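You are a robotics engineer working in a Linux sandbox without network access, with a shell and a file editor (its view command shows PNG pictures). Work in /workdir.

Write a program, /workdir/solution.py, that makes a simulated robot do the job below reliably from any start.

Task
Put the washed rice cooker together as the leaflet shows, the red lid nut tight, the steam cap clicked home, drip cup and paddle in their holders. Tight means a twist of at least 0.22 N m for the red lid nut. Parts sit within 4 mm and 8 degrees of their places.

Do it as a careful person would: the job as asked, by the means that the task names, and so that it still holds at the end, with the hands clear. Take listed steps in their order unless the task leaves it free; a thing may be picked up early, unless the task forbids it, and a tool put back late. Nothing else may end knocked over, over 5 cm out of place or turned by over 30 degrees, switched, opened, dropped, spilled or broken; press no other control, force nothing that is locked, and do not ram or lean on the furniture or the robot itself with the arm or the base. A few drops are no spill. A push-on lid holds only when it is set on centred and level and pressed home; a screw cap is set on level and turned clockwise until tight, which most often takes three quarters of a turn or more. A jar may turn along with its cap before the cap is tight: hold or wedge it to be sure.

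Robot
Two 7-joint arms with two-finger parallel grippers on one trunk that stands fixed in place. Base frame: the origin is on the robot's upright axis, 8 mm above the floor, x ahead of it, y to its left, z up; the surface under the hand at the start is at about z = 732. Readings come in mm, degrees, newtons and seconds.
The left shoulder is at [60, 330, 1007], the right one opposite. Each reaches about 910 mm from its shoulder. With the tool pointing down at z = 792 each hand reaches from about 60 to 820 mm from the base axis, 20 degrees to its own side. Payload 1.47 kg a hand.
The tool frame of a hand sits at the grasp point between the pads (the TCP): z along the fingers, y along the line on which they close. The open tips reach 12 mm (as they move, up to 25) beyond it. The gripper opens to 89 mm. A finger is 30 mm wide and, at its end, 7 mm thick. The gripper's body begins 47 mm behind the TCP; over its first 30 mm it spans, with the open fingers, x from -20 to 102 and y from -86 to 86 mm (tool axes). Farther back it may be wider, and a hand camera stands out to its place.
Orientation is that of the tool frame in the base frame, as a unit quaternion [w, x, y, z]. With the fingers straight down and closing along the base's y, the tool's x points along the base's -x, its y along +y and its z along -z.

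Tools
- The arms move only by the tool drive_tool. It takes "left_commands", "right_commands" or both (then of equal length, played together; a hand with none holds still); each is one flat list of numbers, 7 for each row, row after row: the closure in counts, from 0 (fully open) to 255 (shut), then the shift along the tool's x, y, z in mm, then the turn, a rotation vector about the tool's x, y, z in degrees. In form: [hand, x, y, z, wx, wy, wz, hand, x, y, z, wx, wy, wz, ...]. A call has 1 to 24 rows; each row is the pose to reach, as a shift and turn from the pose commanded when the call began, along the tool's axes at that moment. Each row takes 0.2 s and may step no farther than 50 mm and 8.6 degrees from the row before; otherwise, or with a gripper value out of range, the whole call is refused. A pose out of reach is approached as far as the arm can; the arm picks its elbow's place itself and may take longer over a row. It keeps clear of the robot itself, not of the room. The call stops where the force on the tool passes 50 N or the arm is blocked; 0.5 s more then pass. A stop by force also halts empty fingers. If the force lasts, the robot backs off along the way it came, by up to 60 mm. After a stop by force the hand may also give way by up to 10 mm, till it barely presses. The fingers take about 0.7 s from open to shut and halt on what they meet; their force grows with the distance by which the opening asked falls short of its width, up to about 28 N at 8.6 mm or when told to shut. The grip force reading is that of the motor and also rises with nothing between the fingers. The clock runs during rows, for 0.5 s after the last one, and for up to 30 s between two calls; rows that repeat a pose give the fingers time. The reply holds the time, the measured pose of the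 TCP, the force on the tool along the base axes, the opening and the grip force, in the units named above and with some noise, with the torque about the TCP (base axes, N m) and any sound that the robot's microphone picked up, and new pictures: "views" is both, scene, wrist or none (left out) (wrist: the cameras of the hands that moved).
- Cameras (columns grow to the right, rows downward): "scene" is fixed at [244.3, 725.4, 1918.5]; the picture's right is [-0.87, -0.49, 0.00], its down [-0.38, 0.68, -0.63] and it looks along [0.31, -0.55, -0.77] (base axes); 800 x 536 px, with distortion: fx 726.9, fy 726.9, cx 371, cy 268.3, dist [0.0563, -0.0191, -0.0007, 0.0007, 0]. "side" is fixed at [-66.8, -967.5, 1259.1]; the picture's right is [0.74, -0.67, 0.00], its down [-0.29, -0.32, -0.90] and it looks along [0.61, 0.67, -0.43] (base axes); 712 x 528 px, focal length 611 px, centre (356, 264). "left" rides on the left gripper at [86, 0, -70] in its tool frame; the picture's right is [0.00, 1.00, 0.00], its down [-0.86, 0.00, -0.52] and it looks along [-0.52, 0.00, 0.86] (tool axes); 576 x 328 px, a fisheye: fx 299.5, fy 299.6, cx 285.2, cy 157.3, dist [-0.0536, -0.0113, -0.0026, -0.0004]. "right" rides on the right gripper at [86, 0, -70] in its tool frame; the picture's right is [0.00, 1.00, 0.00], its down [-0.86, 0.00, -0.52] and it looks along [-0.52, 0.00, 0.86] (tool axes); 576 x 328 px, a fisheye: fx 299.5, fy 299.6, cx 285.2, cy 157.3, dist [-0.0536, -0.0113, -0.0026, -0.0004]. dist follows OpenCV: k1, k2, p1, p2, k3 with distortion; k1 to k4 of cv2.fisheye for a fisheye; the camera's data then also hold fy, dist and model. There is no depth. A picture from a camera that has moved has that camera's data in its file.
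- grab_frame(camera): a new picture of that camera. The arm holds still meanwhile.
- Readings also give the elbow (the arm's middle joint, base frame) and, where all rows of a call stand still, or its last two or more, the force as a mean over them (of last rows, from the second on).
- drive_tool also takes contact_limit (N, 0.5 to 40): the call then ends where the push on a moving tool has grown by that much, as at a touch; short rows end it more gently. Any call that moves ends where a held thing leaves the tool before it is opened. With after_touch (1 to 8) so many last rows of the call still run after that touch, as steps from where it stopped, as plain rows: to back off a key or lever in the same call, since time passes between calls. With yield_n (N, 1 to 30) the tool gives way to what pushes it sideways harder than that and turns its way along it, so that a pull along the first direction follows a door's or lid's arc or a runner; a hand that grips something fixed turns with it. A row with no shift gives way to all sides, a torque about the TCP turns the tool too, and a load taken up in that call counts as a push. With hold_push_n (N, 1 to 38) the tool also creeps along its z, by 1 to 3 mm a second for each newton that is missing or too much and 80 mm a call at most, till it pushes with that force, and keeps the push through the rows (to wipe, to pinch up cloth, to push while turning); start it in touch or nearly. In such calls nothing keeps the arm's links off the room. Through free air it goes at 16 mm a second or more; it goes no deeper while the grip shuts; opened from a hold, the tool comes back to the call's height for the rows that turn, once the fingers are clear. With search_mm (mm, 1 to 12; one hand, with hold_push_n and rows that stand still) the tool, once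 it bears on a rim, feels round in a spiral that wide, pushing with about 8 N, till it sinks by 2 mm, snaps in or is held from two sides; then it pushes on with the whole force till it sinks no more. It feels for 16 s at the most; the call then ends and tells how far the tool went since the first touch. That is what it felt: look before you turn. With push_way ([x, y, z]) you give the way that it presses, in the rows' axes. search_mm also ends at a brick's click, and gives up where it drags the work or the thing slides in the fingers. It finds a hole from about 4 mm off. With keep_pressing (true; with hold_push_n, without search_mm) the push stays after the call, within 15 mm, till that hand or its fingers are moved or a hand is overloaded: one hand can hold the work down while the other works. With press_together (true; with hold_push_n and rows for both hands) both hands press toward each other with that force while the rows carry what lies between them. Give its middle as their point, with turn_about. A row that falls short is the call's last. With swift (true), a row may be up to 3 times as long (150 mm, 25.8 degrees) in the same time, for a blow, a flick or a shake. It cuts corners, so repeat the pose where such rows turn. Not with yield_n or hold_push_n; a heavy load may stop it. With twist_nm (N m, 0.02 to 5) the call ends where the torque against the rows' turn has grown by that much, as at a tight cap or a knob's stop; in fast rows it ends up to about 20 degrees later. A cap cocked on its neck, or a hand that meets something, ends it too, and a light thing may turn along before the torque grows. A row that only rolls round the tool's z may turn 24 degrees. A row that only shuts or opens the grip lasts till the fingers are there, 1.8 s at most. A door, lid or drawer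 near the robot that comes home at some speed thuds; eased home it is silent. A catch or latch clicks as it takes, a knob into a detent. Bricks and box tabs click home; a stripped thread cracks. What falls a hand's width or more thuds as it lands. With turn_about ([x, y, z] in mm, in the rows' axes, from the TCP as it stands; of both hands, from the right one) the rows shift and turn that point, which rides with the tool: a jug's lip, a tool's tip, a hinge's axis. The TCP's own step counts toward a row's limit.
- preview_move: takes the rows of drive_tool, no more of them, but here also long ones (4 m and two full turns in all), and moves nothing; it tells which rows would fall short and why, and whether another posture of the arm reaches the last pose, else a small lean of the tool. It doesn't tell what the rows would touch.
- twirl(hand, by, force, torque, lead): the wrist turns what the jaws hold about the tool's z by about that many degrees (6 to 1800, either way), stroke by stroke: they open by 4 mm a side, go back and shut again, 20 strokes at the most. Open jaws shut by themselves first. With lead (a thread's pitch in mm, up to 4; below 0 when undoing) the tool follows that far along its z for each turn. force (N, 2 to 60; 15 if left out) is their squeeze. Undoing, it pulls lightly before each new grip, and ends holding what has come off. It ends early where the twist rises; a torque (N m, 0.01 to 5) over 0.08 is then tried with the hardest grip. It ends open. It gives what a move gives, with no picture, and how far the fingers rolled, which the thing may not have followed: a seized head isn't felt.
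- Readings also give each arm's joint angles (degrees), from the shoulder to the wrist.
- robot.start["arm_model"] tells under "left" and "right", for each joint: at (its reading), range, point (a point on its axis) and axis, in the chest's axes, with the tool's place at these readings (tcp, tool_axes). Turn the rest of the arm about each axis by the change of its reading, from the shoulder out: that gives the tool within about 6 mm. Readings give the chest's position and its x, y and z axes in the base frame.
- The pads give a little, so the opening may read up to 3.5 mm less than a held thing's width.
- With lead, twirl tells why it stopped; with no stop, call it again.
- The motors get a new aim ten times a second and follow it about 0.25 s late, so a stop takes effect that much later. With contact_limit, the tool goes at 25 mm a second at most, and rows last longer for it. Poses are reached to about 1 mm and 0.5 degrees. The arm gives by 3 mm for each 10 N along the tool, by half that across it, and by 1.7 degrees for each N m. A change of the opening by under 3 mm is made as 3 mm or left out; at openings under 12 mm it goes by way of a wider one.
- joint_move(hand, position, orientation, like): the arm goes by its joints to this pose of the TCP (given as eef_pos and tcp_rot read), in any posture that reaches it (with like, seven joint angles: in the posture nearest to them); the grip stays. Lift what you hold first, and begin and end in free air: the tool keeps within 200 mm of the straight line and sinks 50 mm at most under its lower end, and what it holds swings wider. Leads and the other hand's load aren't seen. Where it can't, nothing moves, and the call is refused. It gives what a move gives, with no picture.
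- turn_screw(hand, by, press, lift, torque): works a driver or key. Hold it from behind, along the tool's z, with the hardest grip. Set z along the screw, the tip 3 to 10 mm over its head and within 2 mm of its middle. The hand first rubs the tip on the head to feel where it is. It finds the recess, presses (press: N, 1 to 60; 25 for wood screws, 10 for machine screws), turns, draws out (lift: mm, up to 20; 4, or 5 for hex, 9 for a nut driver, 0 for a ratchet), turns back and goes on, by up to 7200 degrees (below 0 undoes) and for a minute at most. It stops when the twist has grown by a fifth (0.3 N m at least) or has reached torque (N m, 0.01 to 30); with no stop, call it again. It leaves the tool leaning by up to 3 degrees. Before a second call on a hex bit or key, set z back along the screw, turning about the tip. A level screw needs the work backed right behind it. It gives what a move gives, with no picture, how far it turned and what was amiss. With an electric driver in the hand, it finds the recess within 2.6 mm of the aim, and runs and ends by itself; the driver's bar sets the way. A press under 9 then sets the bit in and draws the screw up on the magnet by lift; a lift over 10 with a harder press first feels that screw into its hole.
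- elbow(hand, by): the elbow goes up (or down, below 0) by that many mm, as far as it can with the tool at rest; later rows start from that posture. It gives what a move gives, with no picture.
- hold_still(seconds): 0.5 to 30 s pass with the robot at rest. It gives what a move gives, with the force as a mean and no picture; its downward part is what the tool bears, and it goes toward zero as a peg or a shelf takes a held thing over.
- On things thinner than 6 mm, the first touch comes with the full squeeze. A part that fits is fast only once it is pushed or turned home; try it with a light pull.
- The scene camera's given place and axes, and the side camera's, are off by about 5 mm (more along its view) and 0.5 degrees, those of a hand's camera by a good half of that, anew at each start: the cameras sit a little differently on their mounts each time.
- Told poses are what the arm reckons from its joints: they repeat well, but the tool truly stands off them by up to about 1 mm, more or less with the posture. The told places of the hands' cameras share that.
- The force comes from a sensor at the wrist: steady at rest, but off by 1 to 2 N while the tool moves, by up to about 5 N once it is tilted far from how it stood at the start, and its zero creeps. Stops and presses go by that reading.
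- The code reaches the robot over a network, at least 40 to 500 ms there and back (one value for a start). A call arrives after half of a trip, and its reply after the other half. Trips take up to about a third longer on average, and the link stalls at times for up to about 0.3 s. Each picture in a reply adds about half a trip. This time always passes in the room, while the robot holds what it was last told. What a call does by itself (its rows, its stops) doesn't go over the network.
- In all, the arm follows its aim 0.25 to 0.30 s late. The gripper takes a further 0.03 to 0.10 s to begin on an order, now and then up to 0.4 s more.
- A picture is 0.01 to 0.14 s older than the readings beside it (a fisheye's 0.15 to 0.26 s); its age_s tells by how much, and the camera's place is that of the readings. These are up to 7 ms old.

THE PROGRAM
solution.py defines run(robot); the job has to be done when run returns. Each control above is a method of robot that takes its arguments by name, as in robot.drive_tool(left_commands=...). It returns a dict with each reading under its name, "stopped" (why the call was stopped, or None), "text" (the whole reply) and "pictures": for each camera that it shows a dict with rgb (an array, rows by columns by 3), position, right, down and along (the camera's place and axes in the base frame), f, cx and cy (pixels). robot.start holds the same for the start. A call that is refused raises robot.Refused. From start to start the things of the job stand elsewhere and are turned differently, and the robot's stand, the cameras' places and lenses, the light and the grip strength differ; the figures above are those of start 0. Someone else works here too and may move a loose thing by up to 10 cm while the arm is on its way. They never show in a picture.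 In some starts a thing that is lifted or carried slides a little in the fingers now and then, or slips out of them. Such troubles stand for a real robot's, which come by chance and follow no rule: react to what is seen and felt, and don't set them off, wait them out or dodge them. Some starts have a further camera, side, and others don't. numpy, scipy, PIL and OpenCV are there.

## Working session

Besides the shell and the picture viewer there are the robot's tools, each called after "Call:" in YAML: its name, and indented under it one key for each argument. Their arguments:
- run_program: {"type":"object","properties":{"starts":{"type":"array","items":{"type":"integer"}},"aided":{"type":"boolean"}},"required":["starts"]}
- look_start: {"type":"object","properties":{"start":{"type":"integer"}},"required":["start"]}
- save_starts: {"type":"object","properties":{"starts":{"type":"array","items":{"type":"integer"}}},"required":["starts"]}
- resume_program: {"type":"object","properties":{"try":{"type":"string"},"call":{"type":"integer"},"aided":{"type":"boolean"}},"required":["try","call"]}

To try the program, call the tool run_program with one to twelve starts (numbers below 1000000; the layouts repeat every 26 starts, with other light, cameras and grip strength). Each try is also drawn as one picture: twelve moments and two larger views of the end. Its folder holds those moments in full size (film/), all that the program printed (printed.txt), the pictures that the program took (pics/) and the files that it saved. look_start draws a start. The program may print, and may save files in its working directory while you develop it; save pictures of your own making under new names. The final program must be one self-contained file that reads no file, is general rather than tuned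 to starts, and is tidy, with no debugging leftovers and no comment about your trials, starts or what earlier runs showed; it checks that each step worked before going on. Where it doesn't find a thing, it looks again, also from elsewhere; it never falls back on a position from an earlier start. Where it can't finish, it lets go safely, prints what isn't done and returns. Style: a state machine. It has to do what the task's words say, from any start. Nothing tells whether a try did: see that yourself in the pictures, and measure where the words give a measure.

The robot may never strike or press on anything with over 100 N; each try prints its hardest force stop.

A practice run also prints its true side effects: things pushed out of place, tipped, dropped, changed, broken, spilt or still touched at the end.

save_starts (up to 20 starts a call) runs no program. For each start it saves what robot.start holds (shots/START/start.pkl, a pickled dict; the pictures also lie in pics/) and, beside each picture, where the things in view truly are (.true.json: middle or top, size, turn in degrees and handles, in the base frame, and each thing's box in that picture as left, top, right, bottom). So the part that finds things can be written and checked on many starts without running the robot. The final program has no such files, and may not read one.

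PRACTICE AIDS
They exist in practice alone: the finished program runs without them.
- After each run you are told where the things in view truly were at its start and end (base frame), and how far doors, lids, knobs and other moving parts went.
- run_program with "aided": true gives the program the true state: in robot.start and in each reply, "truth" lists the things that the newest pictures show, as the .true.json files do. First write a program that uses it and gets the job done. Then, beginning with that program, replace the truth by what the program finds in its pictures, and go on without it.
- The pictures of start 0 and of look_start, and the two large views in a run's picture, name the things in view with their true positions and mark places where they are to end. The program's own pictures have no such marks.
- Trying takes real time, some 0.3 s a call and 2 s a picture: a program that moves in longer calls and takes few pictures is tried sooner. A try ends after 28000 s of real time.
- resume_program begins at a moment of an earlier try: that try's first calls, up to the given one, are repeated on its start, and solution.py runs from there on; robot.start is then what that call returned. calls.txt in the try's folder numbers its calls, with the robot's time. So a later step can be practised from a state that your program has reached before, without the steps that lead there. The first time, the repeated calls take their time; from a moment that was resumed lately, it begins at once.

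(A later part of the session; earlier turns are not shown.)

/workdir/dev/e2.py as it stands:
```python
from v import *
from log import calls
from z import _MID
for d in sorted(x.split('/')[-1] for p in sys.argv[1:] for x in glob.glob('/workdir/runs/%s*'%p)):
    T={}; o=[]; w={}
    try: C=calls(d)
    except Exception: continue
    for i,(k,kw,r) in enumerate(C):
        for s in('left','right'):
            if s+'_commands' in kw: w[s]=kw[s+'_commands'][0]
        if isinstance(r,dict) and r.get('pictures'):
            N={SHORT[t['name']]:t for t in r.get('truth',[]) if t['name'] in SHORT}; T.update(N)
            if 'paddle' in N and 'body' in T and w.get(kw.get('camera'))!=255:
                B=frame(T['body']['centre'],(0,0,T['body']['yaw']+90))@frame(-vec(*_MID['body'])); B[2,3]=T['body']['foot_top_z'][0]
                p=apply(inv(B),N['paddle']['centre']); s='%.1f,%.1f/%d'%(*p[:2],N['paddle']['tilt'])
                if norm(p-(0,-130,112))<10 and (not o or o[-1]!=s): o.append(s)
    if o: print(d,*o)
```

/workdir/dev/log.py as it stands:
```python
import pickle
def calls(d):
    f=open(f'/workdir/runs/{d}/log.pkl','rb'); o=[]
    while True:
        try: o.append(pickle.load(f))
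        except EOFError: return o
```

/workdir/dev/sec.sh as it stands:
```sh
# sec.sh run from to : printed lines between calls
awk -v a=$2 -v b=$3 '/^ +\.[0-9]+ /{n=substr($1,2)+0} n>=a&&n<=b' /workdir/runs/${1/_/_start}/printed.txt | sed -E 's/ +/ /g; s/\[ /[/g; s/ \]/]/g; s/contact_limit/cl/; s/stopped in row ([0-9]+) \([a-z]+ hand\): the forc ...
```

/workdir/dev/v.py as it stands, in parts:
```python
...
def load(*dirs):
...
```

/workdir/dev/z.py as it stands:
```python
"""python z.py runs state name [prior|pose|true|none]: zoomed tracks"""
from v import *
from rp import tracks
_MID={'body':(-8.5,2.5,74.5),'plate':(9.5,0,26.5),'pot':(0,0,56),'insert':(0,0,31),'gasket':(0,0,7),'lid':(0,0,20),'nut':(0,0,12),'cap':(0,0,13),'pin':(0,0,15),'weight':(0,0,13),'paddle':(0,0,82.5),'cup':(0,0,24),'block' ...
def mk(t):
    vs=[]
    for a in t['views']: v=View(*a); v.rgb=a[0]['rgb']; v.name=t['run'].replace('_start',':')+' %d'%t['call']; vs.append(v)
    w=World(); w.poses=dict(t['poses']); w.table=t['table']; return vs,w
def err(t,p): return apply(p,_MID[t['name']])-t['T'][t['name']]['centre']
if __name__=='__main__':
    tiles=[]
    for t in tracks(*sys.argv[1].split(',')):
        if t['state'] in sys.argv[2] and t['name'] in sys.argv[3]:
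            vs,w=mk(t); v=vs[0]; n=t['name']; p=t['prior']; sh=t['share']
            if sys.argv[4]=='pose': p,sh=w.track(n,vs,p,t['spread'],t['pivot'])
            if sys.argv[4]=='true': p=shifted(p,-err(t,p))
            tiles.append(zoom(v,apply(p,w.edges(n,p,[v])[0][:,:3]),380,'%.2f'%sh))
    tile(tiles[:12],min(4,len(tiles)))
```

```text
truly, at the start (base frame, mm): rice cooker body middle [669.0, -234.0, 822.0], turned -102.0 degrees; inner pot middle [872.0, 48.0, 803.0], turned -102.0 degrees; steaming insert middle [557.0, 38.0, 778.0], turned -105.0 degrees; grey sealing gasket middle [515.0, -482.0, 754.0], turned -94.0 degrees; steel pressure plate middle [766.0, -507.0, 774.0], turned -100.0 degrees; cream lid shell middle [558.0, -703.0, 767.0], turned -104.0 degrees; pressure weight middle [691.0, 68.0, 760.0], turned -85.0 degrees; red float pin middle [623.0, 279.0, 767.0], turned -108.0 degrees; drip cup middle [700.0, -688.0, 771.0], turned -78.0 degrees; rice paddle middle [686.0, 233.0, 835.0], turned -108.0 degrees; red lid nut middle [529.0, 174.0, 759.0], turned -109.0 degrees; black steam cap middle [614.0, 235.0, 770.0], turned -108.0 degrees
truly, at the end (base frame, mm): rice cooker body middle [669.0, -234.0, 822.0], turned -102.0 degrees; inner pot middle [677.0, -237.0, 838.0], turned -102.0 degrees; steaming insert middle [677.0, -237.0, 817.0], turned -117.0 degrees; grey sealing gasket middle [677.0, -238.0, 877.0], turned -61.0 degrees; steel pressure plate middle [686.0, -240.0, 905.0], turned -103.0 degrees; cream lid shell middle [676.0, -239.0, 907.0], turned -103.0 degrees; pressure weight middle [728.0, -250.0, 928.0], turned -112.0 degrees; red float pin middle [699.0, -190.0, 906.0], turned -133.0 degrees; drip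 cup middle [702.0, -113.0, 821.0], turned 78.0 degrees; rice paddle middle [649.0, -368.0, 860.0], turned -12.0 degrees; red lid nut middle [676.0, -238.0, 923.0], turned -160.0 degrees; black steam cap middle [677.0, -292.0, 912.0], turned -88.0 degrees
--------------------------------------------------------------------------------------------------------------------------------------------------------------------------------------------------------------------------------------------------------------------------------------------------------------------------------------------------------------------------------------------------------------------------------------------------------------------------------------------------------------------------------------------------------------------------------------------------------------------------------------------------------------------------------------------------------------------------------------------------------------------------------------------------------------------------------------------------------------------------------------------------------------------------------------------------------------------------------------------------------------------------------------------------------------------------------------------------------------------------------------------------------------------------------------------------------------------------------------------------------------------------------------------------------------------------------------------------------------------------------------------------------------------------------------------------------------------------------------------------------------------------------------------------------------------------------------------------------------------------------------------------------------------------------------------------------------------------------------------------------------------------------------------------------------------------------------------------------------------------------------------------------------------------------------------------------------------------------------------------------------------------------------------------------------------------------------------------------------------------------------------------------------------------------------------------------------------------------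-------------------------------------------------------------------------------------------------------------------------------------------------------------------------------------------------------------------------------------------------------------------------------------------------------------------------------------------------------------------

start 57: the program ran to its end; ended at 926 s after 513 calls; force stops 0; side effects: none; picture: runs/032_start57/film.png
truly, at the start (base frame, mm): rice cooker body middle [675.0, -161.0, 824.0], turned -90.0 degrees; inner pot middle [814.0, 119.0, 806.0], turned -81.0 degrees; steaming insert middle [544.0, 81.0, 781.0], turned -86.0 degrees; grey sealing gasket middle [554.0, -417.0, 757.0], turned -98.0 degrees; steel pressure plate middle [798.0, -425.0, 776.0], turned -92.0 degrees; cream lid shell middle [617.0, -639.0, 770.0], turned -85.0 degrees; pressure weight middle [634.0, 212.0, 763.0], turned -79.0 degrees; red float pin middle [554.0, 346.0, 770.0], turned -101.0 degrees; drip cup middle [820.0, -550.0, 774.0], turned -77.0 degrees; rice paddle middle [621.0, 307.0, 837.0], turned -101.0 degrees; red lid nut middle [504.0, 208.0, 762.0], turned -81.0 degrees; black steam cap middle [550.0, 301.0, 773.0], turned -101.0 degrees; draining block middle [588.0, 314.0, 771.0], turned -101.0 degrees
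truly, at the end (base frame, mm): rice cooker body middle [675.0, -161.0, 824.0], turned -90.0 degrees; inner pot middle [684.0, -162.0, 841.0], turned -91.0 degrees; steaming insert middle [684.0, -163.0, 820.0], turned -102.0 degrees; grey sealing gasket middle [684.0, -163.0, 880.0], turned -69.0 degrees; steel pressure plate middle [694.0, -163.0, 907.0], turned -91.0 degrees; cream lid shell middle [684.0, -163.0, 910.0], turned -91.0 degrees; pressure weight middle [737.0, -163.0, 931.0], turned -127.0 degrees; red float pin middle [696.0, -110.0, 909.0], turned -61.0 degrees; drip cup middle [684.0, -36.0, 824.0], turned -90.0 degrees; rice paddle middle [683.0, -297.0, 862.0], turned -1.0 degrees; red lid nut middle [684.0, -163.0, 926.0], turned -124.0 degrees; black steam cap middle [695.0, -215.0, 915.0], turned 164.0 degrees; draining block middle [588.0, 314.0, 771.0], turned -101.0 degrees
-----------------------------------------------------------------------------------------------------------------------------------------------------------------------------------------------------------------------------------------------------------------------------------------------------------------------------------------------------------------------------------------------------------------------------------------------------------------------------------------------------------------------------------------------------------------------------------------------------------------------------------------------------------------------------------------------------------------------------------------------------------------------------------------------------------------------------------------------------------------------------------------------------------------------------------------------------------------------------------------------------------------------------------------------------------------------------------------------------------------------------------------------------------------------------------------------------------------------------------------------------------------------------------------------------------------------------------------------------------------------------------------------------------------------------------------------------------------------------------------------------------------------------------------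----------------------------------------------------------------------------------------------------------------------------------------------------------------------------------------------------------------------------------------------------------------------------------------------------------------------------------------------------------------------------------------------------------------------------------------------------------------------------------------------------------------------------------------------------------------------------------------------------------------------------------------------------------------------------------------------------------------------------------------------------------------------------------------------------------------------------------------------------------------------------------------------------------------------------------------------------------------------------------------------------------------------------------------------------------

start 58: the program ran to its end; ended at 911 s after 552 calls; force stops 0; side effects: none; picture: runs/032_start58/film.png
truly, at the start (base frame, mm): rice cooker body middle [644.0, -76.0, 816.0], turned -88.0 degrees; inner pot middle [896.0, 100.0, 797.0], turned -71.0 degrees; steaming insert middle [556.0, 166.0, 772.0], turned -90.0 degrees; grey sealing gasket middle [601.0, -341.0, 748.0], turned -94.0 degrees; steel pressure plate middle [833.0, -326.0, 768.0], turned -88.0 degrees; cream lid shell middle [595.0, -563.0, 761.0], turned -73.0 degrees; pressure weight middle [655.0, 305.0, 754.0], turned -81.0 degrees; red float pin middle [599.0, 424.0, 761.0], turned -67.0 degrees; drip cup middle [825.0, -501.0, 765.0], turned -74.0 degrees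; rice paddle middle [676.0, 429.0, 829.0], turned -67.0 degrees; red lid nut middle [457.0, 278.0, 753.0], turned -93.0 degrees; black steam cap middle [621.0, 384.0, 764.0], turned -67.0 degrees; draining block middle [645.0, 416.0, 762.0], turned -67.0 degrees
truly, at the end (base frame, mm): rice cooker body middle [644.0, -76.0, 816.0], turned -88.0 degrees; inner pot middle [653.0, -78.0, 832.0], turned -88.0 degrees; steaming insert middle [654.0, -78.0, 811.0], turned -102.0 degrees; grey sealing gasket middle [653.0, -78.0, 871.0], turned -77.0 degrees; steel pressure plate middle [662.0, -78.0, 899.0], turned -89.0 degrees; cream lid shell middle [652.0, -79.0, 901.0], turned -88.0 degrees; pressure weight middle [705.0, -77.0, 922.0], turned -155.0 degrees; red float pin middle [662.0, -26.0, 900.0], turned -133.0 degrees; drip cup middle [649.0, 50.0, 815.0], turned 92.0 degrees; rice paddle middle [657.0, -211.0, 854.0], turned 2.0 degrees; red lid nut middle [652.0, -79.0, 917.0], turned -143.0 degrees; black steam cap middle [666.0, -130.0, 906.0], turned -178.0 degrees; draining block middle [645.0, 416.0, 762.0], turned -67.0 degrees
----------------------------------------------------------------------------------------------------------------------------------------------------------------------------------------------------------------------------------------------------------------------------------------------------------------------------------------------------------------------------------------------------------------------------------------------------------------------------------------------------------------------------------------------------------------------------------------------------------------------------------------------------------------------------------------------------------------------------------------------------------------------------------------------------------------------------------------------------------------------------------------------------------------------------------------------------------------------------------------------------------------------------------------------------------------------------------------------------------------------------------------------------------------------------------------------------------------------------------------------------------------------------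-----------------------------------------------------------------------------------------------------------------------------------------------------------------------------------------------------------------------------------------------------------------------------------------------------------------------------------------------------------------------------------------------------------------------------------------------------------------------------------------------------------------------------------------------------------------------------------------------------------------------------------------------------------------------------------------------------------------------------------------------------------------------------------------------------------------------------------------------------------------------------------------------------------------------------------------------------------------------------------------------------------------------------------------------------------------------------------------------------------------------------------------------------------------------------------------------------------------------------------------------------------------------------------------------------------------------

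start 59: the program ran to its end; ended at 1006 s after 572 calls; force stops 0; side effects: none; picture: runs/032_start59/film.png
truly, at the start (base frame, mm): rice cooker body middle [645.0, -172.0, 817.0], turned -94.0 degrees; inner pot middle [867.0, 114.0, 798.0], turned -84.0 degrees; steaming insert middle [650.0, 65.0, 773.0], turned -97.0 degrees; grey sealing gasket middle [569.0, -431.0, 749.0], turned -99.0 degrees; steel pressure plate middle [794.0, -452.0, 769.0], turned -100.0 degrees; cream lid shell middle [540.0, -635.0, 762.0], turned -97.0 degrees; pressure weight middle [687.0, 187.0, 755.0], turned -84.0 degrees; red float pin middle [603.0, 322.0, 762.0], turned -79.0 degrees; drip cup middle [678.0, -625.0, 766.0], turned -74.0 degrees; rice paddle middle [680.0, 312.0, 830.0], turned -79.0 degrees; red lid nut middle [521.0, 90.0, 754.0], turned -131.0 degrees; black steam cap middle [617.0, 279.0, 765.0], turned -79.0 degrees
truly, at the end (base frame, mm): rice cooker body middle [645.0, -172.0, 817.0], turned -94.0 degrees; inner pot middle [656.0, -175.0, 833.0], turned -95.0 degrees; steaming insert middle [656.0, -173.0, 812.0], turned -117.0 degrees; grey sealing gasket middle [655.0, -175.0, 872.0], turned -74.0 degrees; steel pressure plate middle [663.0, -175.0, 900.0], turned -95.0 degrees; cream lid shell middle [654.0, -174.0, 902.0], turned -95.0 degrees; pressure weight middle [706.0, -178.0, 923.0], turned -126.0 degrees; red float pin middle [671.0, -123.0, 901.0], turned -50.0 degrees; drip cup middle [662.0, -47.0, 816.0], turned 87.0 degrees; rice paddle middle [645.0, -308.0, 855.0], turned -4.0 degrees; red lid nut middle [654.0, -175.0, 918.0], turned -175.0 degrees; black steam cap middle [662.0, -227.0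, 907.0], turned -64.0 degrees; draining block middle [647.0, 306.0, 763.0], turned -79.0 degrees
----------------------------------------------------------------------------------------------------------------------------------------------------------------------------------------------------------------------------------------------------------------------------------------------------------------------------------------------------------------------------------------------------------------------------------------------------------------------------------------------------------------------------------------------------------------------------------------------------------------------------------------------------------------------------------------------------------------------------------------------------------------------------------------------------------------------------------------------------------------------------------------------------------------------------------------------------------------------------------------------------------------------------------------------------------------------------------------------------------------------------------------------------------------------------------------------------------------------------------------------------------------------------------------------------------------------------------------------------------------------------------------------------------------------------------------------------------------------------------------------------------------------------------------------------------------------------------------------------------------------------------------------------------------------------------------------------------------------------------------------------------------------------------------------------------------------------------------------------------------------------------------------------------------------------------------------------------------------------------------------------------------------------------------------------------------------------------------------------------------------------------------------------------------------------------------------------------------------------------------------------------------------------------------------------------------------------------------------------------------------------------------------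-----------------------------------------------------------------------------------------------------------------------------------------------------------------------------------------------------

start 60: the program ran to its end; ended at 1148 s after 648 calls; force stops 0; side effects: none; picture: runs/032_start60/film.png
truly, at the start (base frame, mm): rice cooker body middle [674.0, -181.0, 813.0], turned -99.0 degrees; inner pot middle [882.0, 106.0, 795.0], turned -86.0 degrees; steaming insert middle [633.0, 65.0, 770.0], turned -108.0 degrees; grey sealing gasket middle [579.0, -421.0, 746.0], turned -104.0 degrees; steel pressure plate middle [787.0, -467.0, 765.0], turned -95.0 degrees; cream lid shell middle [601.0, -660.0, 759.0], turned -81.0 degrees; pressure weight middle [749.0, 206.0, 752.0], turned -98.0 degrees; red float pin middle [567.0, 340.0, 759.0], turned -99.0 degrees; drip cup middle [772.0, -629.0, 763.0], turned -70.0 degrees; rice paddle middle [636.0, 303.0, 826.0], turned -99.0 degrees; red lid nut middle [628.0, 194.0, 751.0], turned -70.0 degrees; black steam cap middle [565.0, 294.0, 762.0], turned -99.0 degrees; draining block middle [603.0, 309.0, 760.0], turned -99.0 degrees
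truly, at the end (base frame, mm): rice cooker body middle [674.0, -180.0, 813.0], turned -99.0 degrees; inner pot middle [683.0, -181.0, 830.0], turned -105.0 degrees; steaming insert middle [683.0, -183.0, 809.0], turned -156.0 degrees; grey sealing gasket middle [683.0, -182.0, 869.0], turned -66.0 degrees; steel pressure plate middle [692.0, -184.0, 896.0], turned -100.0 degrees; cream lid shell middle [683.0, -182.0, 899.0], turned -99.0 degrees; pressure weight middle [735.0, -190.0, 920.0], turned 162.0 degrees; red float pin middle [704.0, -132.0, 898.0], turned -70.0 degrees; drip cup middle [703.0, -58.0, 813.0], turned -99.0 degrees; rice paddle middle [662.0, -316.0, 851.0], turned -9.0 degrees; red lid nut middle [683.0, -182.0, 915.0], turned -123.0 degrees; black steam cap middle [687.0, -235.0, 904.0], turned -87.0 degrees; draining block middle [602.0, 309.0, 760.0], turned -99.0 degrees
-----------------------------------------------------------------------------------------------------------------------------------------------------------------------------------------------------------------------------------------------------------------------------------------------------------------------------------------------------------------------------------------------------------------------------------------------------------------------------------------------------------------------------------------------------------------------------------------------------------------------------------------------------------------------------------------------------------------------------------------------------------------------------------------------------------------------------------------------------------------------------------------------------------------------------------------------------------------------------------------------------------------------------------------------------------------------------------------------------------------------------------------------------------------------------------------------------------------------------------------------------------------------------------------------------------------------------------------------------------------------------------------------------------------------------------------------------------------------------------------------------------------------------------------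----------------------------------------------------------------------------------------------------------------------------------------------------------------------------------------------------------------------------------------------------------------------------------------------------------------------------------------------------------------------------------------------------------------------------------------------------------------------------------------------------------------------------------------------------------------------------------------------------------------------------------------------------------------------------------------------------------------------------------------------------------------------------------------------------------------------------------------------------------------------------------------------------------------------------------------------------------------------------------------------------------------------------------------------------------
```

```bash
cd /workdir; cp -r src src_032; python dev/rep.py 032; cd dev; python e2.py 032
```

```text
032_start49 |pot l50 (alig pot 0.20 e17.1) (alig body 0.65 e4.7) <<Trouble: the left arm was stopped on its way: stopped in row 5 (left hand): the held thing left the tool; the >> RECOVER SEARCH r30 |insert r15 |gasket r0 |insert |plate r30 |lid r-15 |nut l25 |cap l30 |pin l15 |weight l30 <<Trouble: the pressure weight slipped out of the fingers>> RECOVER SEARCH l90> r-32 (appr weight 0.00 e86.7) <<Trouble: the pressure weight is not where it was>> RECOVER SEARCH r-32 (alig body 0.25 e0.5) (chec body 0.25 e0.6) |lid r15 RECENTRE |paddle l-63> r-63 |cup r30> l0 |lid | END [] t1056 paddle 3.9/2
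032_start50 |pot l40 |insert r15 |gasket r0 |insert (insp insert 0.94 e2.3) r15 RECENTRE |plate r30 |lid r-15 |nut r12 |cap r30 |pin l30 |weight l45 |lid r15 RECENTRE |paddle l-63> r-63 r-63 RECENTRE r-63 RECENTRE |cup r35> l30 |lid | END [] t1089
032_start51 |pot l40 (alig body 0.50 e1.0) |insert r15 |gasket r0 |insert |plate r30 |lid r0 |nut r25 |cap l30 |pin l30 |weight r30 |lid |paddle l-63> r-63 |cup r35> l15 |lid | END [] t869 paddle 3.3/2
032_start54 |pot l50 |insert r22 |gasket r0 |insert r8 RECENTRE |plate r15 |lid r-15 |nut r12 |cap l45 (alig lid 0.50 e0.2) |pin l30 |weight l45 |lid |paddle l-63> r-63 r0 RECENTRE |cup r30> r15 |lid | END [] t1023 paddle 3.7/2
032_start55 |pot r40 |insert r8 |gasket r0 |insert r8 RECENTRE |plate r15 |lid r-15 |nut r12 |cap r30 |pin r30 |weight r30 |lid |paddle l88> r-63 |cup r15 |lid | END [] t862 pot 3.0/0 paddle 3.6/2
032_start56 |pot l50 (alig body 0.48 e0.5) |insert r8 |gasket r0 |insert |plate r15 |lid r-15 |nut r12 |cap r30 |pin r30 |weight r15 |lid |paddle l-63> r-63 r0 RECENTRE |cup r15 |lid | END [] t755
032_start57 |pot l40 (alig body 0.42 e2.2) |insert r8 |gasket r0 |insert |plate r15 |lid r-15 |nut r12 |cap r30 |pin l30 |weight r30 <<Trouble: the fingers did not close on the pressure weight>> RECOVER SEARCH r30 |lid |paddle l-63> r-63 |cup r30> r15 |lid | END [] t926 paddle 3.6/1
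032_start58 |pot l50 (alig body 0.41 e0.9) (alig body 0.35 e1.1) |insert r8 |gasket r0 |insert |plate r30 |lid r-15 |nut r12 |cap l30 |pin l15 |weight l30 |lid |paddle l-63> (appr paddle 0.76 e2.5) r-63 r0 RECENTRE <<REFUSED joint_move it found no way there; nothing moved>> |cup r30> l0 |lid | END [] t911 paddle 2.9/1
032_start59 |pot l40 (alig body 0.54 e2.2) |insert r15 |gasket r0 |insert |plate r15 |lid r-15 |nut r0 |cap r30 |pin l30 |weight r30 <<Trouble: the pressure weight slipped out of the fingers>> RECOVER SEARCH r30 |lid r-15 RECENTRE |paddle l-63> r-63 |cup r10 |lid | END [] t1006 insert 3.4/0 paddle 3.4/2
032_start60 |pot l40 lower:13 (alig pot 0.66 e4.9) |insert r8 |gasket r0 <<Trouble: the sealing gasket slipped out of the fingers>> RECOVER SEARCH r0 |insert r8 RECENTRE |plate r15 |lid r-15 |nut r25 |cap r30 |pin l30 |weight l45 |lid |paddle l-63> r-63 r0 RECENTRE r0 RECENTRE r0 RECENTRE |cup r30> r15 |lid | END [] t1147 pot 3.0/0 pin 3.1/0 paddle 3.8/3
032_start49 -1.3,-133.6/2
032_start50 -2.9,-133.6/3 0.1,-134.7/4 0.1,-132.7/1
032_start51 0.2,-133.3/2
032_start54 -0.7,-134.6/2 -0.9,-133.6/2
032_start55 0.5,-133.6/2
032_start56 1.2,-134.5/3 -0.2,-132.7/1
032_start57 -0.5,-133.5/1
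032_start58 1.7,-133.9/3 -0.2,-132.9/1
032_start59 1.0,-133.2/2
032_start60 1.1,-134.7/3 0.9,-133.7/3
```

```bash
cd /workdir; grep -n -i "force" runs/032_start54/printed.txt | cut -c1-260 | head; grep -v "^ " runs/032_start54/calls.txt | head -3; ls runs/032_start54
```

```text
36:      .37 l [180.   -5.1   0.    4.2  -0.    0.    0. ] {'contact_limit': 3} [884.9 205.3 857.8] F [0.1 0.  1.6] T-0.02 w 26.0 stopped in row 7 (left hand): the force on the tool changed by as much
37:      .38 l [180.   -3.8  -0.    3.2  -0.   -0.    0. ] {'contact_limit': 3} [884.8 205.2 857.8] F [0.  0.3 1.8] T-0.04 w 26.0 stopped in row 4 (left hand): the force on the tool changed by as much
56:      .54 l [255.  -11.2  -0.2   9.5  -0.   -0.    0. ] {'contact_limit': 3} [672.  -64.  893.4] F [ 0.1 -0.1 -1.8] T-0.04 w 13.2 stopped in row 6 (left hand): the force on the tool changed by as much
57:      .55 l [255.   -9.7  -0.2   8.2  -0.   -0.    0. ] {'contact_limit': 3} [672.  -63.9 893.4] F [ 0.3 -0.5 -0.8] T-0.03 w 13.2 stopped in row 4 (left hand): the force on the tool changed by as much
103:      .90 r [255.   -5.6  -0.1  14.1  -0.    0.   -0. ] {'contact_limit': 3} [ 667.8 -165.5  841. ] F [-0.3  0.2 -0.3] T0.01 w 16.0 stopped in row 6 (right hand): the force on the tool changed by as muc
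104:      .91 r [255.   -4.3   0.   10.7  -0.    0.    0. ] {'contact_limit': 3} [ 667.1 -166.   841.2] F [-0.3  0.1  0.2] T0.03 w 16.0 stopped in row 3 (right hand): the force on the tool changed by as muc
142:      .118 r [255.  -0.   0.  16.   0.   0.  -0.] {'contact_limit': 3} [640.5 -92.8 892.2] F [-0.3 -0.1 -1.1] T-0.01 w 20.0 stopped in row 2 (right hand): the force on the tool changed by as muc
143:      .119 r [255.   -0.   -0.   13.7   0.    0.   -0. ] {'contact_limit': 7} [640.3 -92.6 887.8] F [-0.3 -0.2  0.2] T0.00 w 20.0 stopped in row 8 (right hand): the force on the tool changed by as muc
144:      .120 r [255.    0.    0.    9.3   0.    0.    0. ] {'contact_limit': 7} [639.2 -90.5 885.6] F [-0.6 -0.6  2.2] T0.01 w 20.0 stopped in row 4 (right hand): the force on the tool passed its limit 
145:      .121 r [255.    0.1   0.    7.1  -0.   -0.   -0. ] {'contact_limit': 7} [638.9 -90.8 885.5] F [ 0.3 -0.3  0.7] T-0.02 w 20.0 stopped in row 5 (right hand): the force on the tool changed by as muc
1 4.8 s joint_move
2 6.1 s hold_still
3 6.4 s grab_frame
calls.txt
film
film.png
log.pkl
pics
printed.txt
solution.py
```

```bash
cd /workdir; bash dev/sec.sh 032_54 96 126 200; cat dev/log.py; python - <<'EOF'
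import pickle
f=open('/workdir/runs/032_start54/log.pkl','rb'); n=-1
while True:
    try: k,kw,r=pickle.load(f)
    except EOFError: break
    if not isinstance(r,str): n+=1
    if n in (118,119,120,121): print(n,r['stopped'],'\n',r['text'][:900],'\n')
EOF
```

```text
 .96 r [0 0 0 0 0 0 0.] [667.6 -165.8 889.1] F [-0.7 0.1 -0.4] T0.00 w 88.8 
 .97 r J [21 14 -6 97 -3 48 10] [667.2 -166.1 1029.7] F [-0.4 0.1 -0.2] T0.00 w 88.8 
 .98 r J [1 7 -2 132 1 41 -2] [506.8 -340.2 835.8] F [0.6 -0.2 -0.1] T0.00 w 88.8 
 track approach gasket 0.95 d [-0.3 -0.1 -0.8] [0 0 -0.] err [0.7 0.8 0.2] yaw 0.0 tilt 0.0/0 | prior err [1.1 0.8 0.9] yaw 0.0 tilt 0.0/0
== grasp ['gasket'] call 100 t 188 cpu 16
 .101 r [160 0 0 0 0 0 0.] [506.6 -339.9 835.5] F [0.3 -0.4 -0.3] T0.00 w 32.8 
 .102 r [160 -0.3 0.1 38.8 0 0 0.] [506.8 -340 796.3] F [0 -0.2 -0.2] T0.00 w 32.8 
 .103 r [160 0 0 31.6 0 0 0.] {'cl': 4} [506.6 -340.1 764.7] F [0.3 -0.2 -0.3] T0.01 w 32.8 
 .104 r [255. 0 0 0 0 0 0.] [506.5 -340.1 764.8] F [0.7 -0.4 -0.6] T0.01 w 20.0 
 .105 r [255. -0.1 0.2 -1.8 0 0.1 0.1] [506.2 -340.2 766.3] F [0.3 -0.2 -1.1] T0.00 w 20.0 
 .106 r [255. 0.1 0 -50 0 0 -0.] [506.3 -340.1 816.7] F [0.2 -0.3 -0.9] T0.00 w 20.0 
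== carry ['gasket'] call 106 t 200 cpu 16
 .107 r [255. 0.3 0 -140 0.1 0 -0.1] [507. -339.8 957.] F [0.1 -0.2 -1.] T-0.01 w 20.0 
 .108 r [255. 133.6 -247.4 -8.8 0 0 -22.2] [640 -92.7 966.1] F [0.1 -0.5 -0.7] T-0.01 w 20.0 
 .109 r [255. -0.1 0 40 0 0 -0.] {'cl': 8} [639.8 -92.5 925.8] F [-0.4 -0.2 -0.7] T0.00 w 20.0 
== align ['gasket'] call 109 t 210 cpu 16
 track see_held gasket 0.88 d [0 -0.9 0.4] [-0.1 0 -0.] err [0.6 1.3 0.3] yaw 0.0 tilt 0.1/0 | prior err [1. 0.5 0.6] yaw 0.0 tilt 0.0/0
 track sight body 0.91 d [0.1 0.4 0.] [0 0 0.] err [0.4 0.3 -0.3] yaw -0.2 tilt 0.0/0 | prior err [0.2 0 -0.3] yaw -0.2 tilt 0.0/0
 track sight pot 0.89 d [0.2 0.4 -0.] [0 0 -0.] err [0.4 0.8 0.4] yaw 0.4 tilt 0.0/0 | prior err [0.1 0.4 0.4] yaw 0.4 tilt 0.0/0
== lower ['gasket'] call 111 t 211 cpu 16
 .112 r [255. 0.3 0.6 25.5 0.1 0 -0.2] [640.7 -93.6 901.1] F [-0.1 -0.6 -0.4] T0.00 w 20.0 
 .113 r [255. -0.1 -0.7 0.6 0 0 -0.] [639.7 -92.2 900.4] F [0 -0.3 -0.7] T0.00 w 20.0 
 .114 r [255. 0.1 0.5 0 0 0 -0.] [640.1 -93.3 900.] F [-0.1 -0.2 -0.9] T0.00 w 20.0 
 .115 r [255. 0.1 -0.2 -0.2 0 0 -0.] [640.1 -93.2 900.1] F [-0.1 -0.5 -0.9] T0.00 w 20.0 
 .116 r [255. 0 0 7.6 0 0 -0.] {'cl': 3} [640.5 -92.9 892.2] F [-0.1 -0.2 -0.9] T0.01 w 20.0 
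 .117 r [255. 0 0 0.7 0 0 -0.] {'cl': 3} [640.6 -92.9 892.5] F [-0.2 -0.1 -0.9] T0.00 w 20.0 
 .118 r [255. 0 0 16. 0 0 -0.] {'cl': 3} [640.5 -92.8 892.2] F [-0.3 -0.1 -1.1] T-0.01 w 20.0 TOUCH2
 .119 r [255. 0 0 13.7 0 0 -0.] {'cl': 7} [640.3 -92.6 887.8] F [-0.3 -0.2 0.2] T0.00 w 20.0 TOUCH8
 .120 r [255. 0 0 9.3 0 0 0.] {'cl': 7} [639.2 -90.5 885.6] F [-0.6 -0.6 2.2] T0.01 w 20.0 stopped in row 4 (right hand): the force on the tool passed its limit 
 .121 r [255. 0.1 0 7.1 0 0 -0.] {'cl': 7} [638.9 -90.8 885.5] F [0.3 -0.3 0.7] T-0.02 w 20.0 TOUCH5
== release ['gasket'] call 121 t 227 cpu 16
 .122 r [160 0 0 0 0 0 0.] [638. -91.5 885.7] F [0.2 -0.1 -0.4] T0.00 w 33.2 
 .123 r [160 0.1 -0.3 -48. 0 0 0.] [638.7 -90.8 933.5] F [-0.4 0.2 -0.4] T0.00 w 33.2 
== check ['gasket'] call 123 t 230 cpu 16
 track sight body 0.85 d [0.5 -0.1 0.1] [0 0 0.] err [-0.2 0.2 -0.2] yaw -0.1 tilt 0.0/0 | prior err [-0.6 0.3 -0.3] yaw -0.2 tilt 0.0/0
 track sight gasket 0.87 d [-1.1 1.8 -0.1] [0 0 -0.] err [0.3 1. 0.3] yaw 0.0 tilt 0.0/0 | prior err [2. -0.2 0.4] yaw 0.0 tilt 0.0/0
== advance ['gasket'] call 125 t 231 cpu 16
The sealing gasket is in place.
== inspect ['insert'] call 125 t 231 cpu 16
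 .126 r J [15 13 0 92 0 53 0] [667. -165.4 1069.7] F [-0.8 0.1 -0.6] T-0.02 w 33.2 
import pickle
def calls(d):
    f=open(f'/workdir/runs/{d}/log.pkl','rb'); o=[]
    while True:
        try: o.append(pickle.load(f))
        except EOFError: return o
118 stopped in row 2 (right hand): the force on the tool changed by as much as was asked; the commanded pose now lies on the row's line, as far along as the tool got 
 time: 220.9
left_eef_pos: [400.7, 459.9, 1080.2]
left_tcp_rot: [-0.031, 0.97, 0.173, 0.171]
left_contact_force: [0.2, 0.0, 0.5]
left_wrist_torque: [0.0, 0.03, -0.02]
left_width: 25.6
left_grasp_force: 0.0
left_joint angles: [-20.5, -38.7, -0.4, 138.6, 0.0, 60.1, -0.7]
left_elbow: [-73.1, 281.1, 1269.0]
right_eef_pos: [640.5, -92.8, 892.2]
right_tcp_rot: [0.0, 0.981, 0.195, 0.001]
right_contact_force: [-0.3, -0.1, -1.1]
right_wrist_torque: [0.05, -0.02, -0.01]
right_width: 20.0
right_grasp_force: 27.4
right_joint angles: [16.4, 34.7, 7.9, 81.5, -4.9, 64.1, 2.6]
right_elbow: [258.8, -264.0, 1218.1]
right joints allow a turn about the tool's z of: [190.0, -190.0]
chest position: [-0.1, 0.1, 1007.0]
chest axes: [[1.0, 0.0, 0.0], [0.0, 1.0, 0.0], [0.0, 0.0, 1.0]]
stopped in row 2 (right hand): the force on the tool changed by as much as was asked; the commanded pose now lies on the row's line 

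119 stopped in row 8 (right hand): the force on the tool changed by as much as was asked; the commanded pose now lies on the row's line, as far along as the tool got 
 time: 223.4
left_eef_pos: [400.7, 459.9, 1080.2]
left_tcp_rot: [-0.031, 0.97, 0.173, 0.171]
left_contact_force: [0.2, 0.0, 0.5]
left_wrist_torque: [0.0, 0.02, -0.02]
left_width: 25.6
left_grasp_force: 0.0
left_joint angles: [-20.5, -38.7, -0.4, 138.6, 0.0, 60.1, -0.7]
left_elbow: [-73.1, 281.1, 1269.0]
right_eef_pos: [640.3, -92.6, 887.8]
right_tcp_rot: [0.0, 0.981, 0.195, 0.0]
right_contact_force: [-0.3, -0.2, 0.2]
right_wrist_torque: [0.03, -0.01, 0.0]
right_width: 20.0
right_grasp_force: 27.6
right_joint angles: [16.5, 34.9, 7.8, 81.8, -5.0, 63.6, 2.6]
right_elbow: [260.2, -262.9, 1218.0]
right joints allow a turn about the tool's z of: [190.0, -190.0]
chest position: [-0.1, 0.1, 1007.0]
chest axes: [[1.0, 0.0, 0.0], [0.0, 1.0, 0.0], [0.0, 0.0, 1.0]]
stopped in row 8 (right hand): the force on the tool changed by as much as was asked; the commanded pose now lies on the row's line, as  

120 stopped in row 4 (right hand): the force on the tool passed its limit at 334 N (the readings are from after the stop); the commanded pose is now the measured one 
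 time: 224.9
left_eef_pos: [400.7, 460.7, 1081.3]
left_tcp_rot: [-0.031, 0.969, 0.173, 0.173]
left_contact_force: [0.1, 0.0, 0.5]
left_wrist_torque: [0.01, 0.03, -0.02]
left_width: 25.6
left_grasp_force: 0.1
left_joint angles: [-20.5, -38.7, -0.5, 138.5, 0.0, 60.0, -0.7]
left_elbow: [-72.8, 281.1, 1268.3]
right_eef_pos: [639.2, -90.5, 885.6]
right_tcp_rot: [0.0, 0.98, 0.197, -0.004]
right_contact_force: [-0.6, -0.6, 2.2]
right_wrist_torque: [0.15, -0.03, 0.01]
right_width: 20.0
right_grasp_force: 27.6
right_joint angles: [16.6, 35.3, 7.9, 81.4, -4.9, 64.0, 2.5]
right_elbow: [261.0, -263.2, 1216.0]
right joints allow a turn about the tool's z of: [190.0, -200.0]
chest position: [-0.1, 0.1, 1007.0]
chest axes: [[1.0, 0.0, 0.0], [0.0, 1.0, 0.0], [0.0, 0.0, 1.0]]
stops so far: 1, the hardest at 334 N
stopped in row 4 (right hand): the force on the tool passed its limit at 334 N (the readings  

121 stopped in row 5 (right hand): the force on the tool changed by as much as was asked; the commanded pose now lies on the row's line, as far along as the tool got 
 time: 226.8
left_eef_pos: [400.6, 460.7, 1081.4]
left_tcp_rot: [-0.031, 0.969, 0.173, 0.173]
left_contact_force: [0.1, -0.1, 0.6]
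left_wrist_torque: [0.02, 0.03, -0.02]
left_width: 25.6
left_grasp_force: 0.0
left_joint angles: [-20.5, -38.7, -0.5, 138.5, 0.0, 60.0, -0.7]
left_elbow: [-72.8, 281.1, 1268.3]
right_eef_pos: [638.9, -90.8, 885.5]
right_tcp_rot: [-0.003, 0.98, 0.197, 0.0]
right_contact_force: [0.3, -0.3, 0.7]
right_wrist_torque: [0.14, -0.02, -0.02]
right_width: 20.0
right_grasp_force: 28.0
right_joint angles: [16.4, 34.9, 8.0, 82.2, -4.7, 63.2, 2.4]
right_elbow: [260.0, -264.0, 1218.0]
right joints allow a turn about the tool's z of: [190.0, -190.0]
chest position: [-0.1, 0.1, 1007.0]
chest axes: [[1.0, 0.0, 0.0], [0.0, 1.0, 0.0], [0.0, 0.0, 1.0]]
stops so far: 1, the hardest at 334 N
stopped in row 5 (right hand): the force on the tool changed by as much as was asked; the co 
```

```bash
cd /workdir; grep -l "passed its limit" runs/*/printed.txt; for f in $(grep -l "passed its limit" runs/*/printed.txt); do awk -v f=$f '/^==/{s=$0} /passed its limit/{print f, s; print substr($0,1,170)}' $f; done; ls runs | wc -l; ls runs/032_start54/pics | sed -n 10,24p; df -h /workdir | tail -1
```

```text
runs/022_start1/printed.txt
runs/030_start47/printed.txt
runs/032_start54/printed.txt
runs/022_start1/printed.txt == carry ['cap'] call 1391 t 1738 cpu 36
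      .1396 l [255.  -15.3   0.4  36.9  -0.   -0.    0. ]  [634.9 387.5 795.8] F [ 0.  -1.4  2.7] T0.08 w 36.7 stopped in row 4 (left hand): the force on the tool passed 
runs/022_start1/printed.txt == carry ['cap'] call 1391 t 1738 cpu 36
Trouble: the left arm was stopped on its way: stopped in row 4 (left hand): the force on the tool passed its limit at 56 N (the readings are from after the stop); the com
runs/030_start47/printed.txt == carry ['gasket'] call 120 t 207 cpu 23
      .123 r [255.    0.3  -0.3 140.   -0.    0.    0. ]  [ 597.  -441.7  908.7] F [-1.1 -0.7  3.2] T0.05 w 8.5 stopped in row 7 (right hand): the force on the tool passe
runs/030_start47/printed.txt == carry ['gasket'] call 120 t 207 cpu 23
Trouble: the right arm was stopped on its way: stopped in row 7 (right hand): the force on the tool passed its limit at 79 N (the readings are from after the stop); the c
runs/030_start47/printed.txt == carry ['gasket'] call 124 t 216 cpu 23
      .125 r [255.  -24.   -2.4 126.6   0.2  -2.7   0. ]  [ 610.1 -444.   899.2] F [-1.4  1.5 -0.7] T-0.02 w 8.5 stopped in row 6 (right hand): the force on the tool pass
runs/030_start47/printed.txt == carry ['gasket'] call 124 t 216 cpu 23
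Trouble: the right arm was stopped on its way: stopped in row 6 (right hand): the force on the tool passed its limit at 67 N (the readings are from after the stop); the c
runs/030_start47/printed.txt == carry ['gasket'] call 126 t 219 cpu 23
      .127 r [255.  -40.1  -0.5 115.4   0.   -4.3  -0.4]  [ 616.2 -448.8  892.8] F [ 1.3  0.  -0.8] T-0.01 w 8.8 stopped in row 7 (right hand): the force on the tool pass
runs/030_start47/printed.txt == carry ['gasket'] call 126 t 219 cpu 23
Trouble: the right arm was stopped on its way: stopped in row 7 (right hand): the force on the tool passed its limit at 69 N (the readings are from after the stop); the c
runs/030_start47/printed.txt == carry ['gasket'] call 128 t 223 cpu 24
      .129 r [255.  -45.3  -3.9 109.1   0.4  -3.5  -0.6]  [ 623.1 -451.   885.7] F [ 0.5  0.2 -0.6] T-0.01 w 8.5 stopped in row 7 (right hand): the force on the tool pass
runs/030_start47/printed.txt == carry ['gasket'] call 128 t 223 cpu 24
Trouble: the right arm was stopped on its way: stopped in row 7 (right hand): the force on the tool passed its limit at 65 N (the readings are from after the stop); the c
runs/030_start47/printed.txt == carry ['gasket'] call 130 t 226 cpu 24
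      .131 r [255.  -54.8  -3.1 100.2  -0.3  -5.1  -0.4]  [ 623.7 -450.7  880. ] F [ 1.3 -0.4 -0.5] T0.01 w 8.5 stopped in row 7 (right hand): the force on the tool passe
runs/030_start47/printed.txt == carry ['gasket'] call 130 t 226 cpu 24
Trouble: the right arm was stopped on its way: stopped in row 7 (right hand): the force on the tool passed its limit at 67 N (the readings are from after the stop); the c
runs/030_start47/printed.txt == carry ['gasket'] call 132 t 229 cpu 24
      .133 r [255.  -55.7  -2.5  94.   -0.4  -5.6  -0.5]  [ 626.6 -450.2  876.3] F [ 0.6  0.  -0.5] T-0.01 w 8.5 stopped in row 7 (right hand): the force on the tool pass
runs/030_start47/printed.txt == carry ['gasket'] call 132 t 229 cpu 24
Trouble: the right arm was stopped on its way: stopped in row 7 (right hand): the force on the tool passed its limit at 66 N (the readings are from after the stop); the c
runs/030_start47/printed.txt == carry ['gasket'] call 134 t 232 cpu 24
      .135 r [255.  -59.8  -1.3  88.8  -0.3  -6.8  -0.6]  [ 623.5 -448.3  869.6] F [ 0.8 -0.3 -0.3] T0.02 w 8.5 stopped in row 7 (right hand): the force on the tool passe
runs/030_start47/printed.txt == carry ['gasket'] call 134 t 232 cpu 24
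Trouble: the right arm was stopped on its way: stopped in row 7 (right hand): the force on the tool passed its limit at 69 N (the readings are from after the stop); the c
runs/032_start54/printed.txt == lower ['gasket'] call 111 t 211 cpu 16
      .120 r [255.    0.    0.    9.3   0.    0.    0. ] {'contact_limit': 7} [639.2 -90.5 885.6] F [-0.6 -0.6  2.2] T0.01 w 20.0 stopped in row 4 (right hand): the force
81
004_left.png
007_left.json
007_left.png
011_left.json
011_left.png
014_left.json
014_left.png
019_right.json
019_right.png
022_right.json
022_right.png
026_right.json
026_right.png
030_right.json
030_right.png
/dev/vda        252G  7.4G   74G  10% /
```

```bash
cd /workdir; cp solution.py /tmp/sol_keep.py; cat > solution.py <<'EOF'
import numpy as np
from PIL import Image
def run(robot):
    def mv(x,y,z,n=1,c=255,**k):
        rows=[[c,x*i/n,y*i/n,z*i/n,0,0,0] for i in range(1,n+1)]
        r=robot.drive_tool(right_commands=np.ravel(rows).tolist(),**k)
        print((x,y,z),r['right_eef_pos'],r['right_contact_force'],r['right_wrist_torque'],r['right_width'],(r['stopped'] or '')[30:85])
        return r
    for i in range(7): mv(0,0,.7)
    mv(0,0,-8,4)
    for y in (.7,.7,.7,-2.8,-.7,-.7):
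        mv(0,y,0); mv(0,0,9,6,contact_limit=7); mv(0,0,-5,3)
EOF
```

```text
(no output)
```

Call:
resume_program:
  try: "032_start54"
  call: 119

```text
start 54: the program ran to its end; ended at 262 s after 26 calls; force stops 0; side effects: rc gasket is still touched; picture: runs/033_start54/film.png
truly, at the start (base frame, mm): rice cooker body middle [662.0, -161.0, 810.0], turned -97.0 degrees; inner pot middle [917.0, 109.0, 791.0], turned -78.0 degrees; steaming insert middle [692.0, 68.0, 766.0], turned -97.0 degrees; grey sealing gasket middle [506.0, -419.0, 742.0], turned -106.0 degrees; steel pressure plate middle [810.0, -452.0, 762.0], turned -97.0 degrees; cream lid shell middle [584.0, -658.0, 755.0], turned -93.0 degrees; pressure weight middle [755.0, 161.0, 748.0], turned -107.0 degrees; red float pin middle [622.0, 324.0, 755.0], turned -78.0 degrees; drip cup middle [768.0, -633.0, 759.0], turned -79.0 degrees; rice paddle middle [699.0, 315.0, 823.0], turned -78.0 degrees; red lid nut middle [555.0, 138.0, 747.0], turned -66.0 degrees; black steam cap middle [636.0, 281.0, 758.0], turned -78.0 degrees; draining block middle [666.0, 308.0, 756.0], turned -78.0 degrees
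truly, at the end (base frame, mm): rice cooker body middle [662.0, -161.0, 810.0], turned -97.0 degrees; inner pot middle [668.0, -165.0, 826.0], turned -95.0 degrees; steaming insert middle [670.0, -164.0, 805.0], turned -83.0 degrees; grey sealing gasket middle [669.0, -163.0, 874.0], turned -83.0 degrees; steel pressure plate middle [810.0, -452.0, 762.0], turned -97.0 degrees; cream lid shell middle [584.0, -658.0, 755.0], turned -93.0 degrees; pressure weight middle [755.0, 161.0, 748.0], turned -107.0 degrees; red float pin middle [622.0, 324.0, 755.0], turned -78.0 degrees; drip cup middle [768.0, -633.0, 759.0], turned -79.0 degrees; rice paddle middle [699.0, 315.0, 823.0], turned -78.0 degrees; red lid nut middle [555.0, 138.0, 747.0], turned -66.0 degrees; black steam cap middle [636.0, 281.0, 758.0], turned -78.0 degrees; draining block middle [666.0, 308.0, 756.0], turned -78.0 degrees
(0, 0, 0.7) [640.5, -92.7, 887.9] [-0.4, -0.3, 1.7] [0.0, 0.09, -0.01] 20.0 
(0, 0, 0.7) [640.0, -92.7, 886.3] [-0.3, 0.1, -0.6] [0.03, 0.01, 0.0] 19.6 
(0, 0, 0.7) [640.0, -92.6, 886.3] [0.0, 0.1, -0.1] [0.01, 0.02, 0.0] 19.6 
(0, 0, 0.7) [640.0, -92.5, 885.9] [0.5, 0.3, 1.1] [-0.1, 0.12, 0.01] 19.6 
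(0, 0, 0.7) [639.9, -92.5, 885.8] [0.8, 0.9, 1.9] [-0.16, 0.13, 0.01] 19.6 
(0, 0, 0.7) [639.9, -92.6, 885.7] [-2.1, -1.8, 5.1] [0.16, 0.02, 0.01] 19.6 
(0, 0, 0.7) [639.9, -92.7, 885.7] [-2.9, -2.0, 6.5] [0.16, 0.04, -0.01] 19.6 
(0, 0, -8) [640.0, -92.6, 890.6] [-0.2, -1.0, -0.9] [0.17, -0.02, -0.01] 19.6 
(0, 0.7, 0) [640.8, -93.6, 891.0] [-0.1, -0.1, -0.7] [0.04, 0.0, -0.01] 19.6 
(0, 0, 9) [640.5, -92.9, 885.8] [-0.5, 0.1, 0.3] [0.09, -0.03, 0.0] 19.6  the force on the tool changed by as much as was asked;
(0, 0, -5) [640.2, -93.1, 890.5] [-0.3, -0.3, -0.9] [0.07, -0.03, -0.01] 19.6 
(0, 0.7, 0) [640.9, -94.1, 890.1] [0.0, -0.2, -0.6] [0.06, 0.01, -0.01] 19.6 
(0, 0, 9) [640.7, -93.1, 885.7] [-0.2, 0.1, 0.4] [0.08, -0.03, -0.01] 19.6  the force on the tool changed by as much as was asked;
(0, 0, -5) [640.9, -94.2, 890.1] [-0.2, -0.5, -0.7] [0.12, -0.02, -0.01] 19.6 
(0, 0.7, 0) [641.3, -94.9, 891.1] [-0.4, -0.6, -0.8] [0.12, -0.04, -0.01] 19.6 
(0, 0, 9) [640.7, -94.0, 885.8] [-0.2, 0.3, 0.0] [0.09, -0.01, -0.01] 19.6  the force on the tool changed by as much as was asked;
(0, 0, -5) [640.9, -95.0, 889.8] [-0.2, -0.4, -1.0] [0.09, -0.01, 0.0] 19.6 
(0, -2.8, 0) [639.5, -91.7, 890.8] [-0.4, 0.0, -0.8] [0.04, -0.04, -0.01] 19.6 
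(0, 0, 9) [640.5, -92.6, 888.0] [-0.4, -0.5, -0.9] [0.01, -0.06, -0.02] 19.6  the force on the tool changed by as much as was asked;
(0, 0, -5) [640.5, -91.6, 893.3] [-0.4, -0.4, -1.2] [0.09, -0.05, -0.01] 19.6 
(0, -0.7, 0) [640.4, -91.8, 892.9] [-0.2, -0.1, -0.6] [0.04, -0.02, -0.01] 19.6 
(0, 0, 9) [640.9, -92.1, 888.5] [0.1, -1.5, 4.7] [0.02, -0.03, 0.01] 19.6 
(0, 0, -5) [639.7, -91.3, 888.4] [-0.1, -1.1, -0.8] [0.08, -0.03, 0.0] 19.6 
(0, -0.7, 0) [640.0, -90.7, 889.2] [0.0, -0.5, -0.6] [0.08, 0.01, 0.0] 19.6 
(0, 0, 9) [640.3, -91.6, 888.0] [-0.4, -0.7, -0.3] [0.04, -0.05, -0.02] 19.6  the force on the tool changed by as much as was asked;
(0, 0, -5) [639.6, -91.0, 893.3] [-0.5, -0.3, -0.7] [0.08, -0.06, -0.01] 19.6
```

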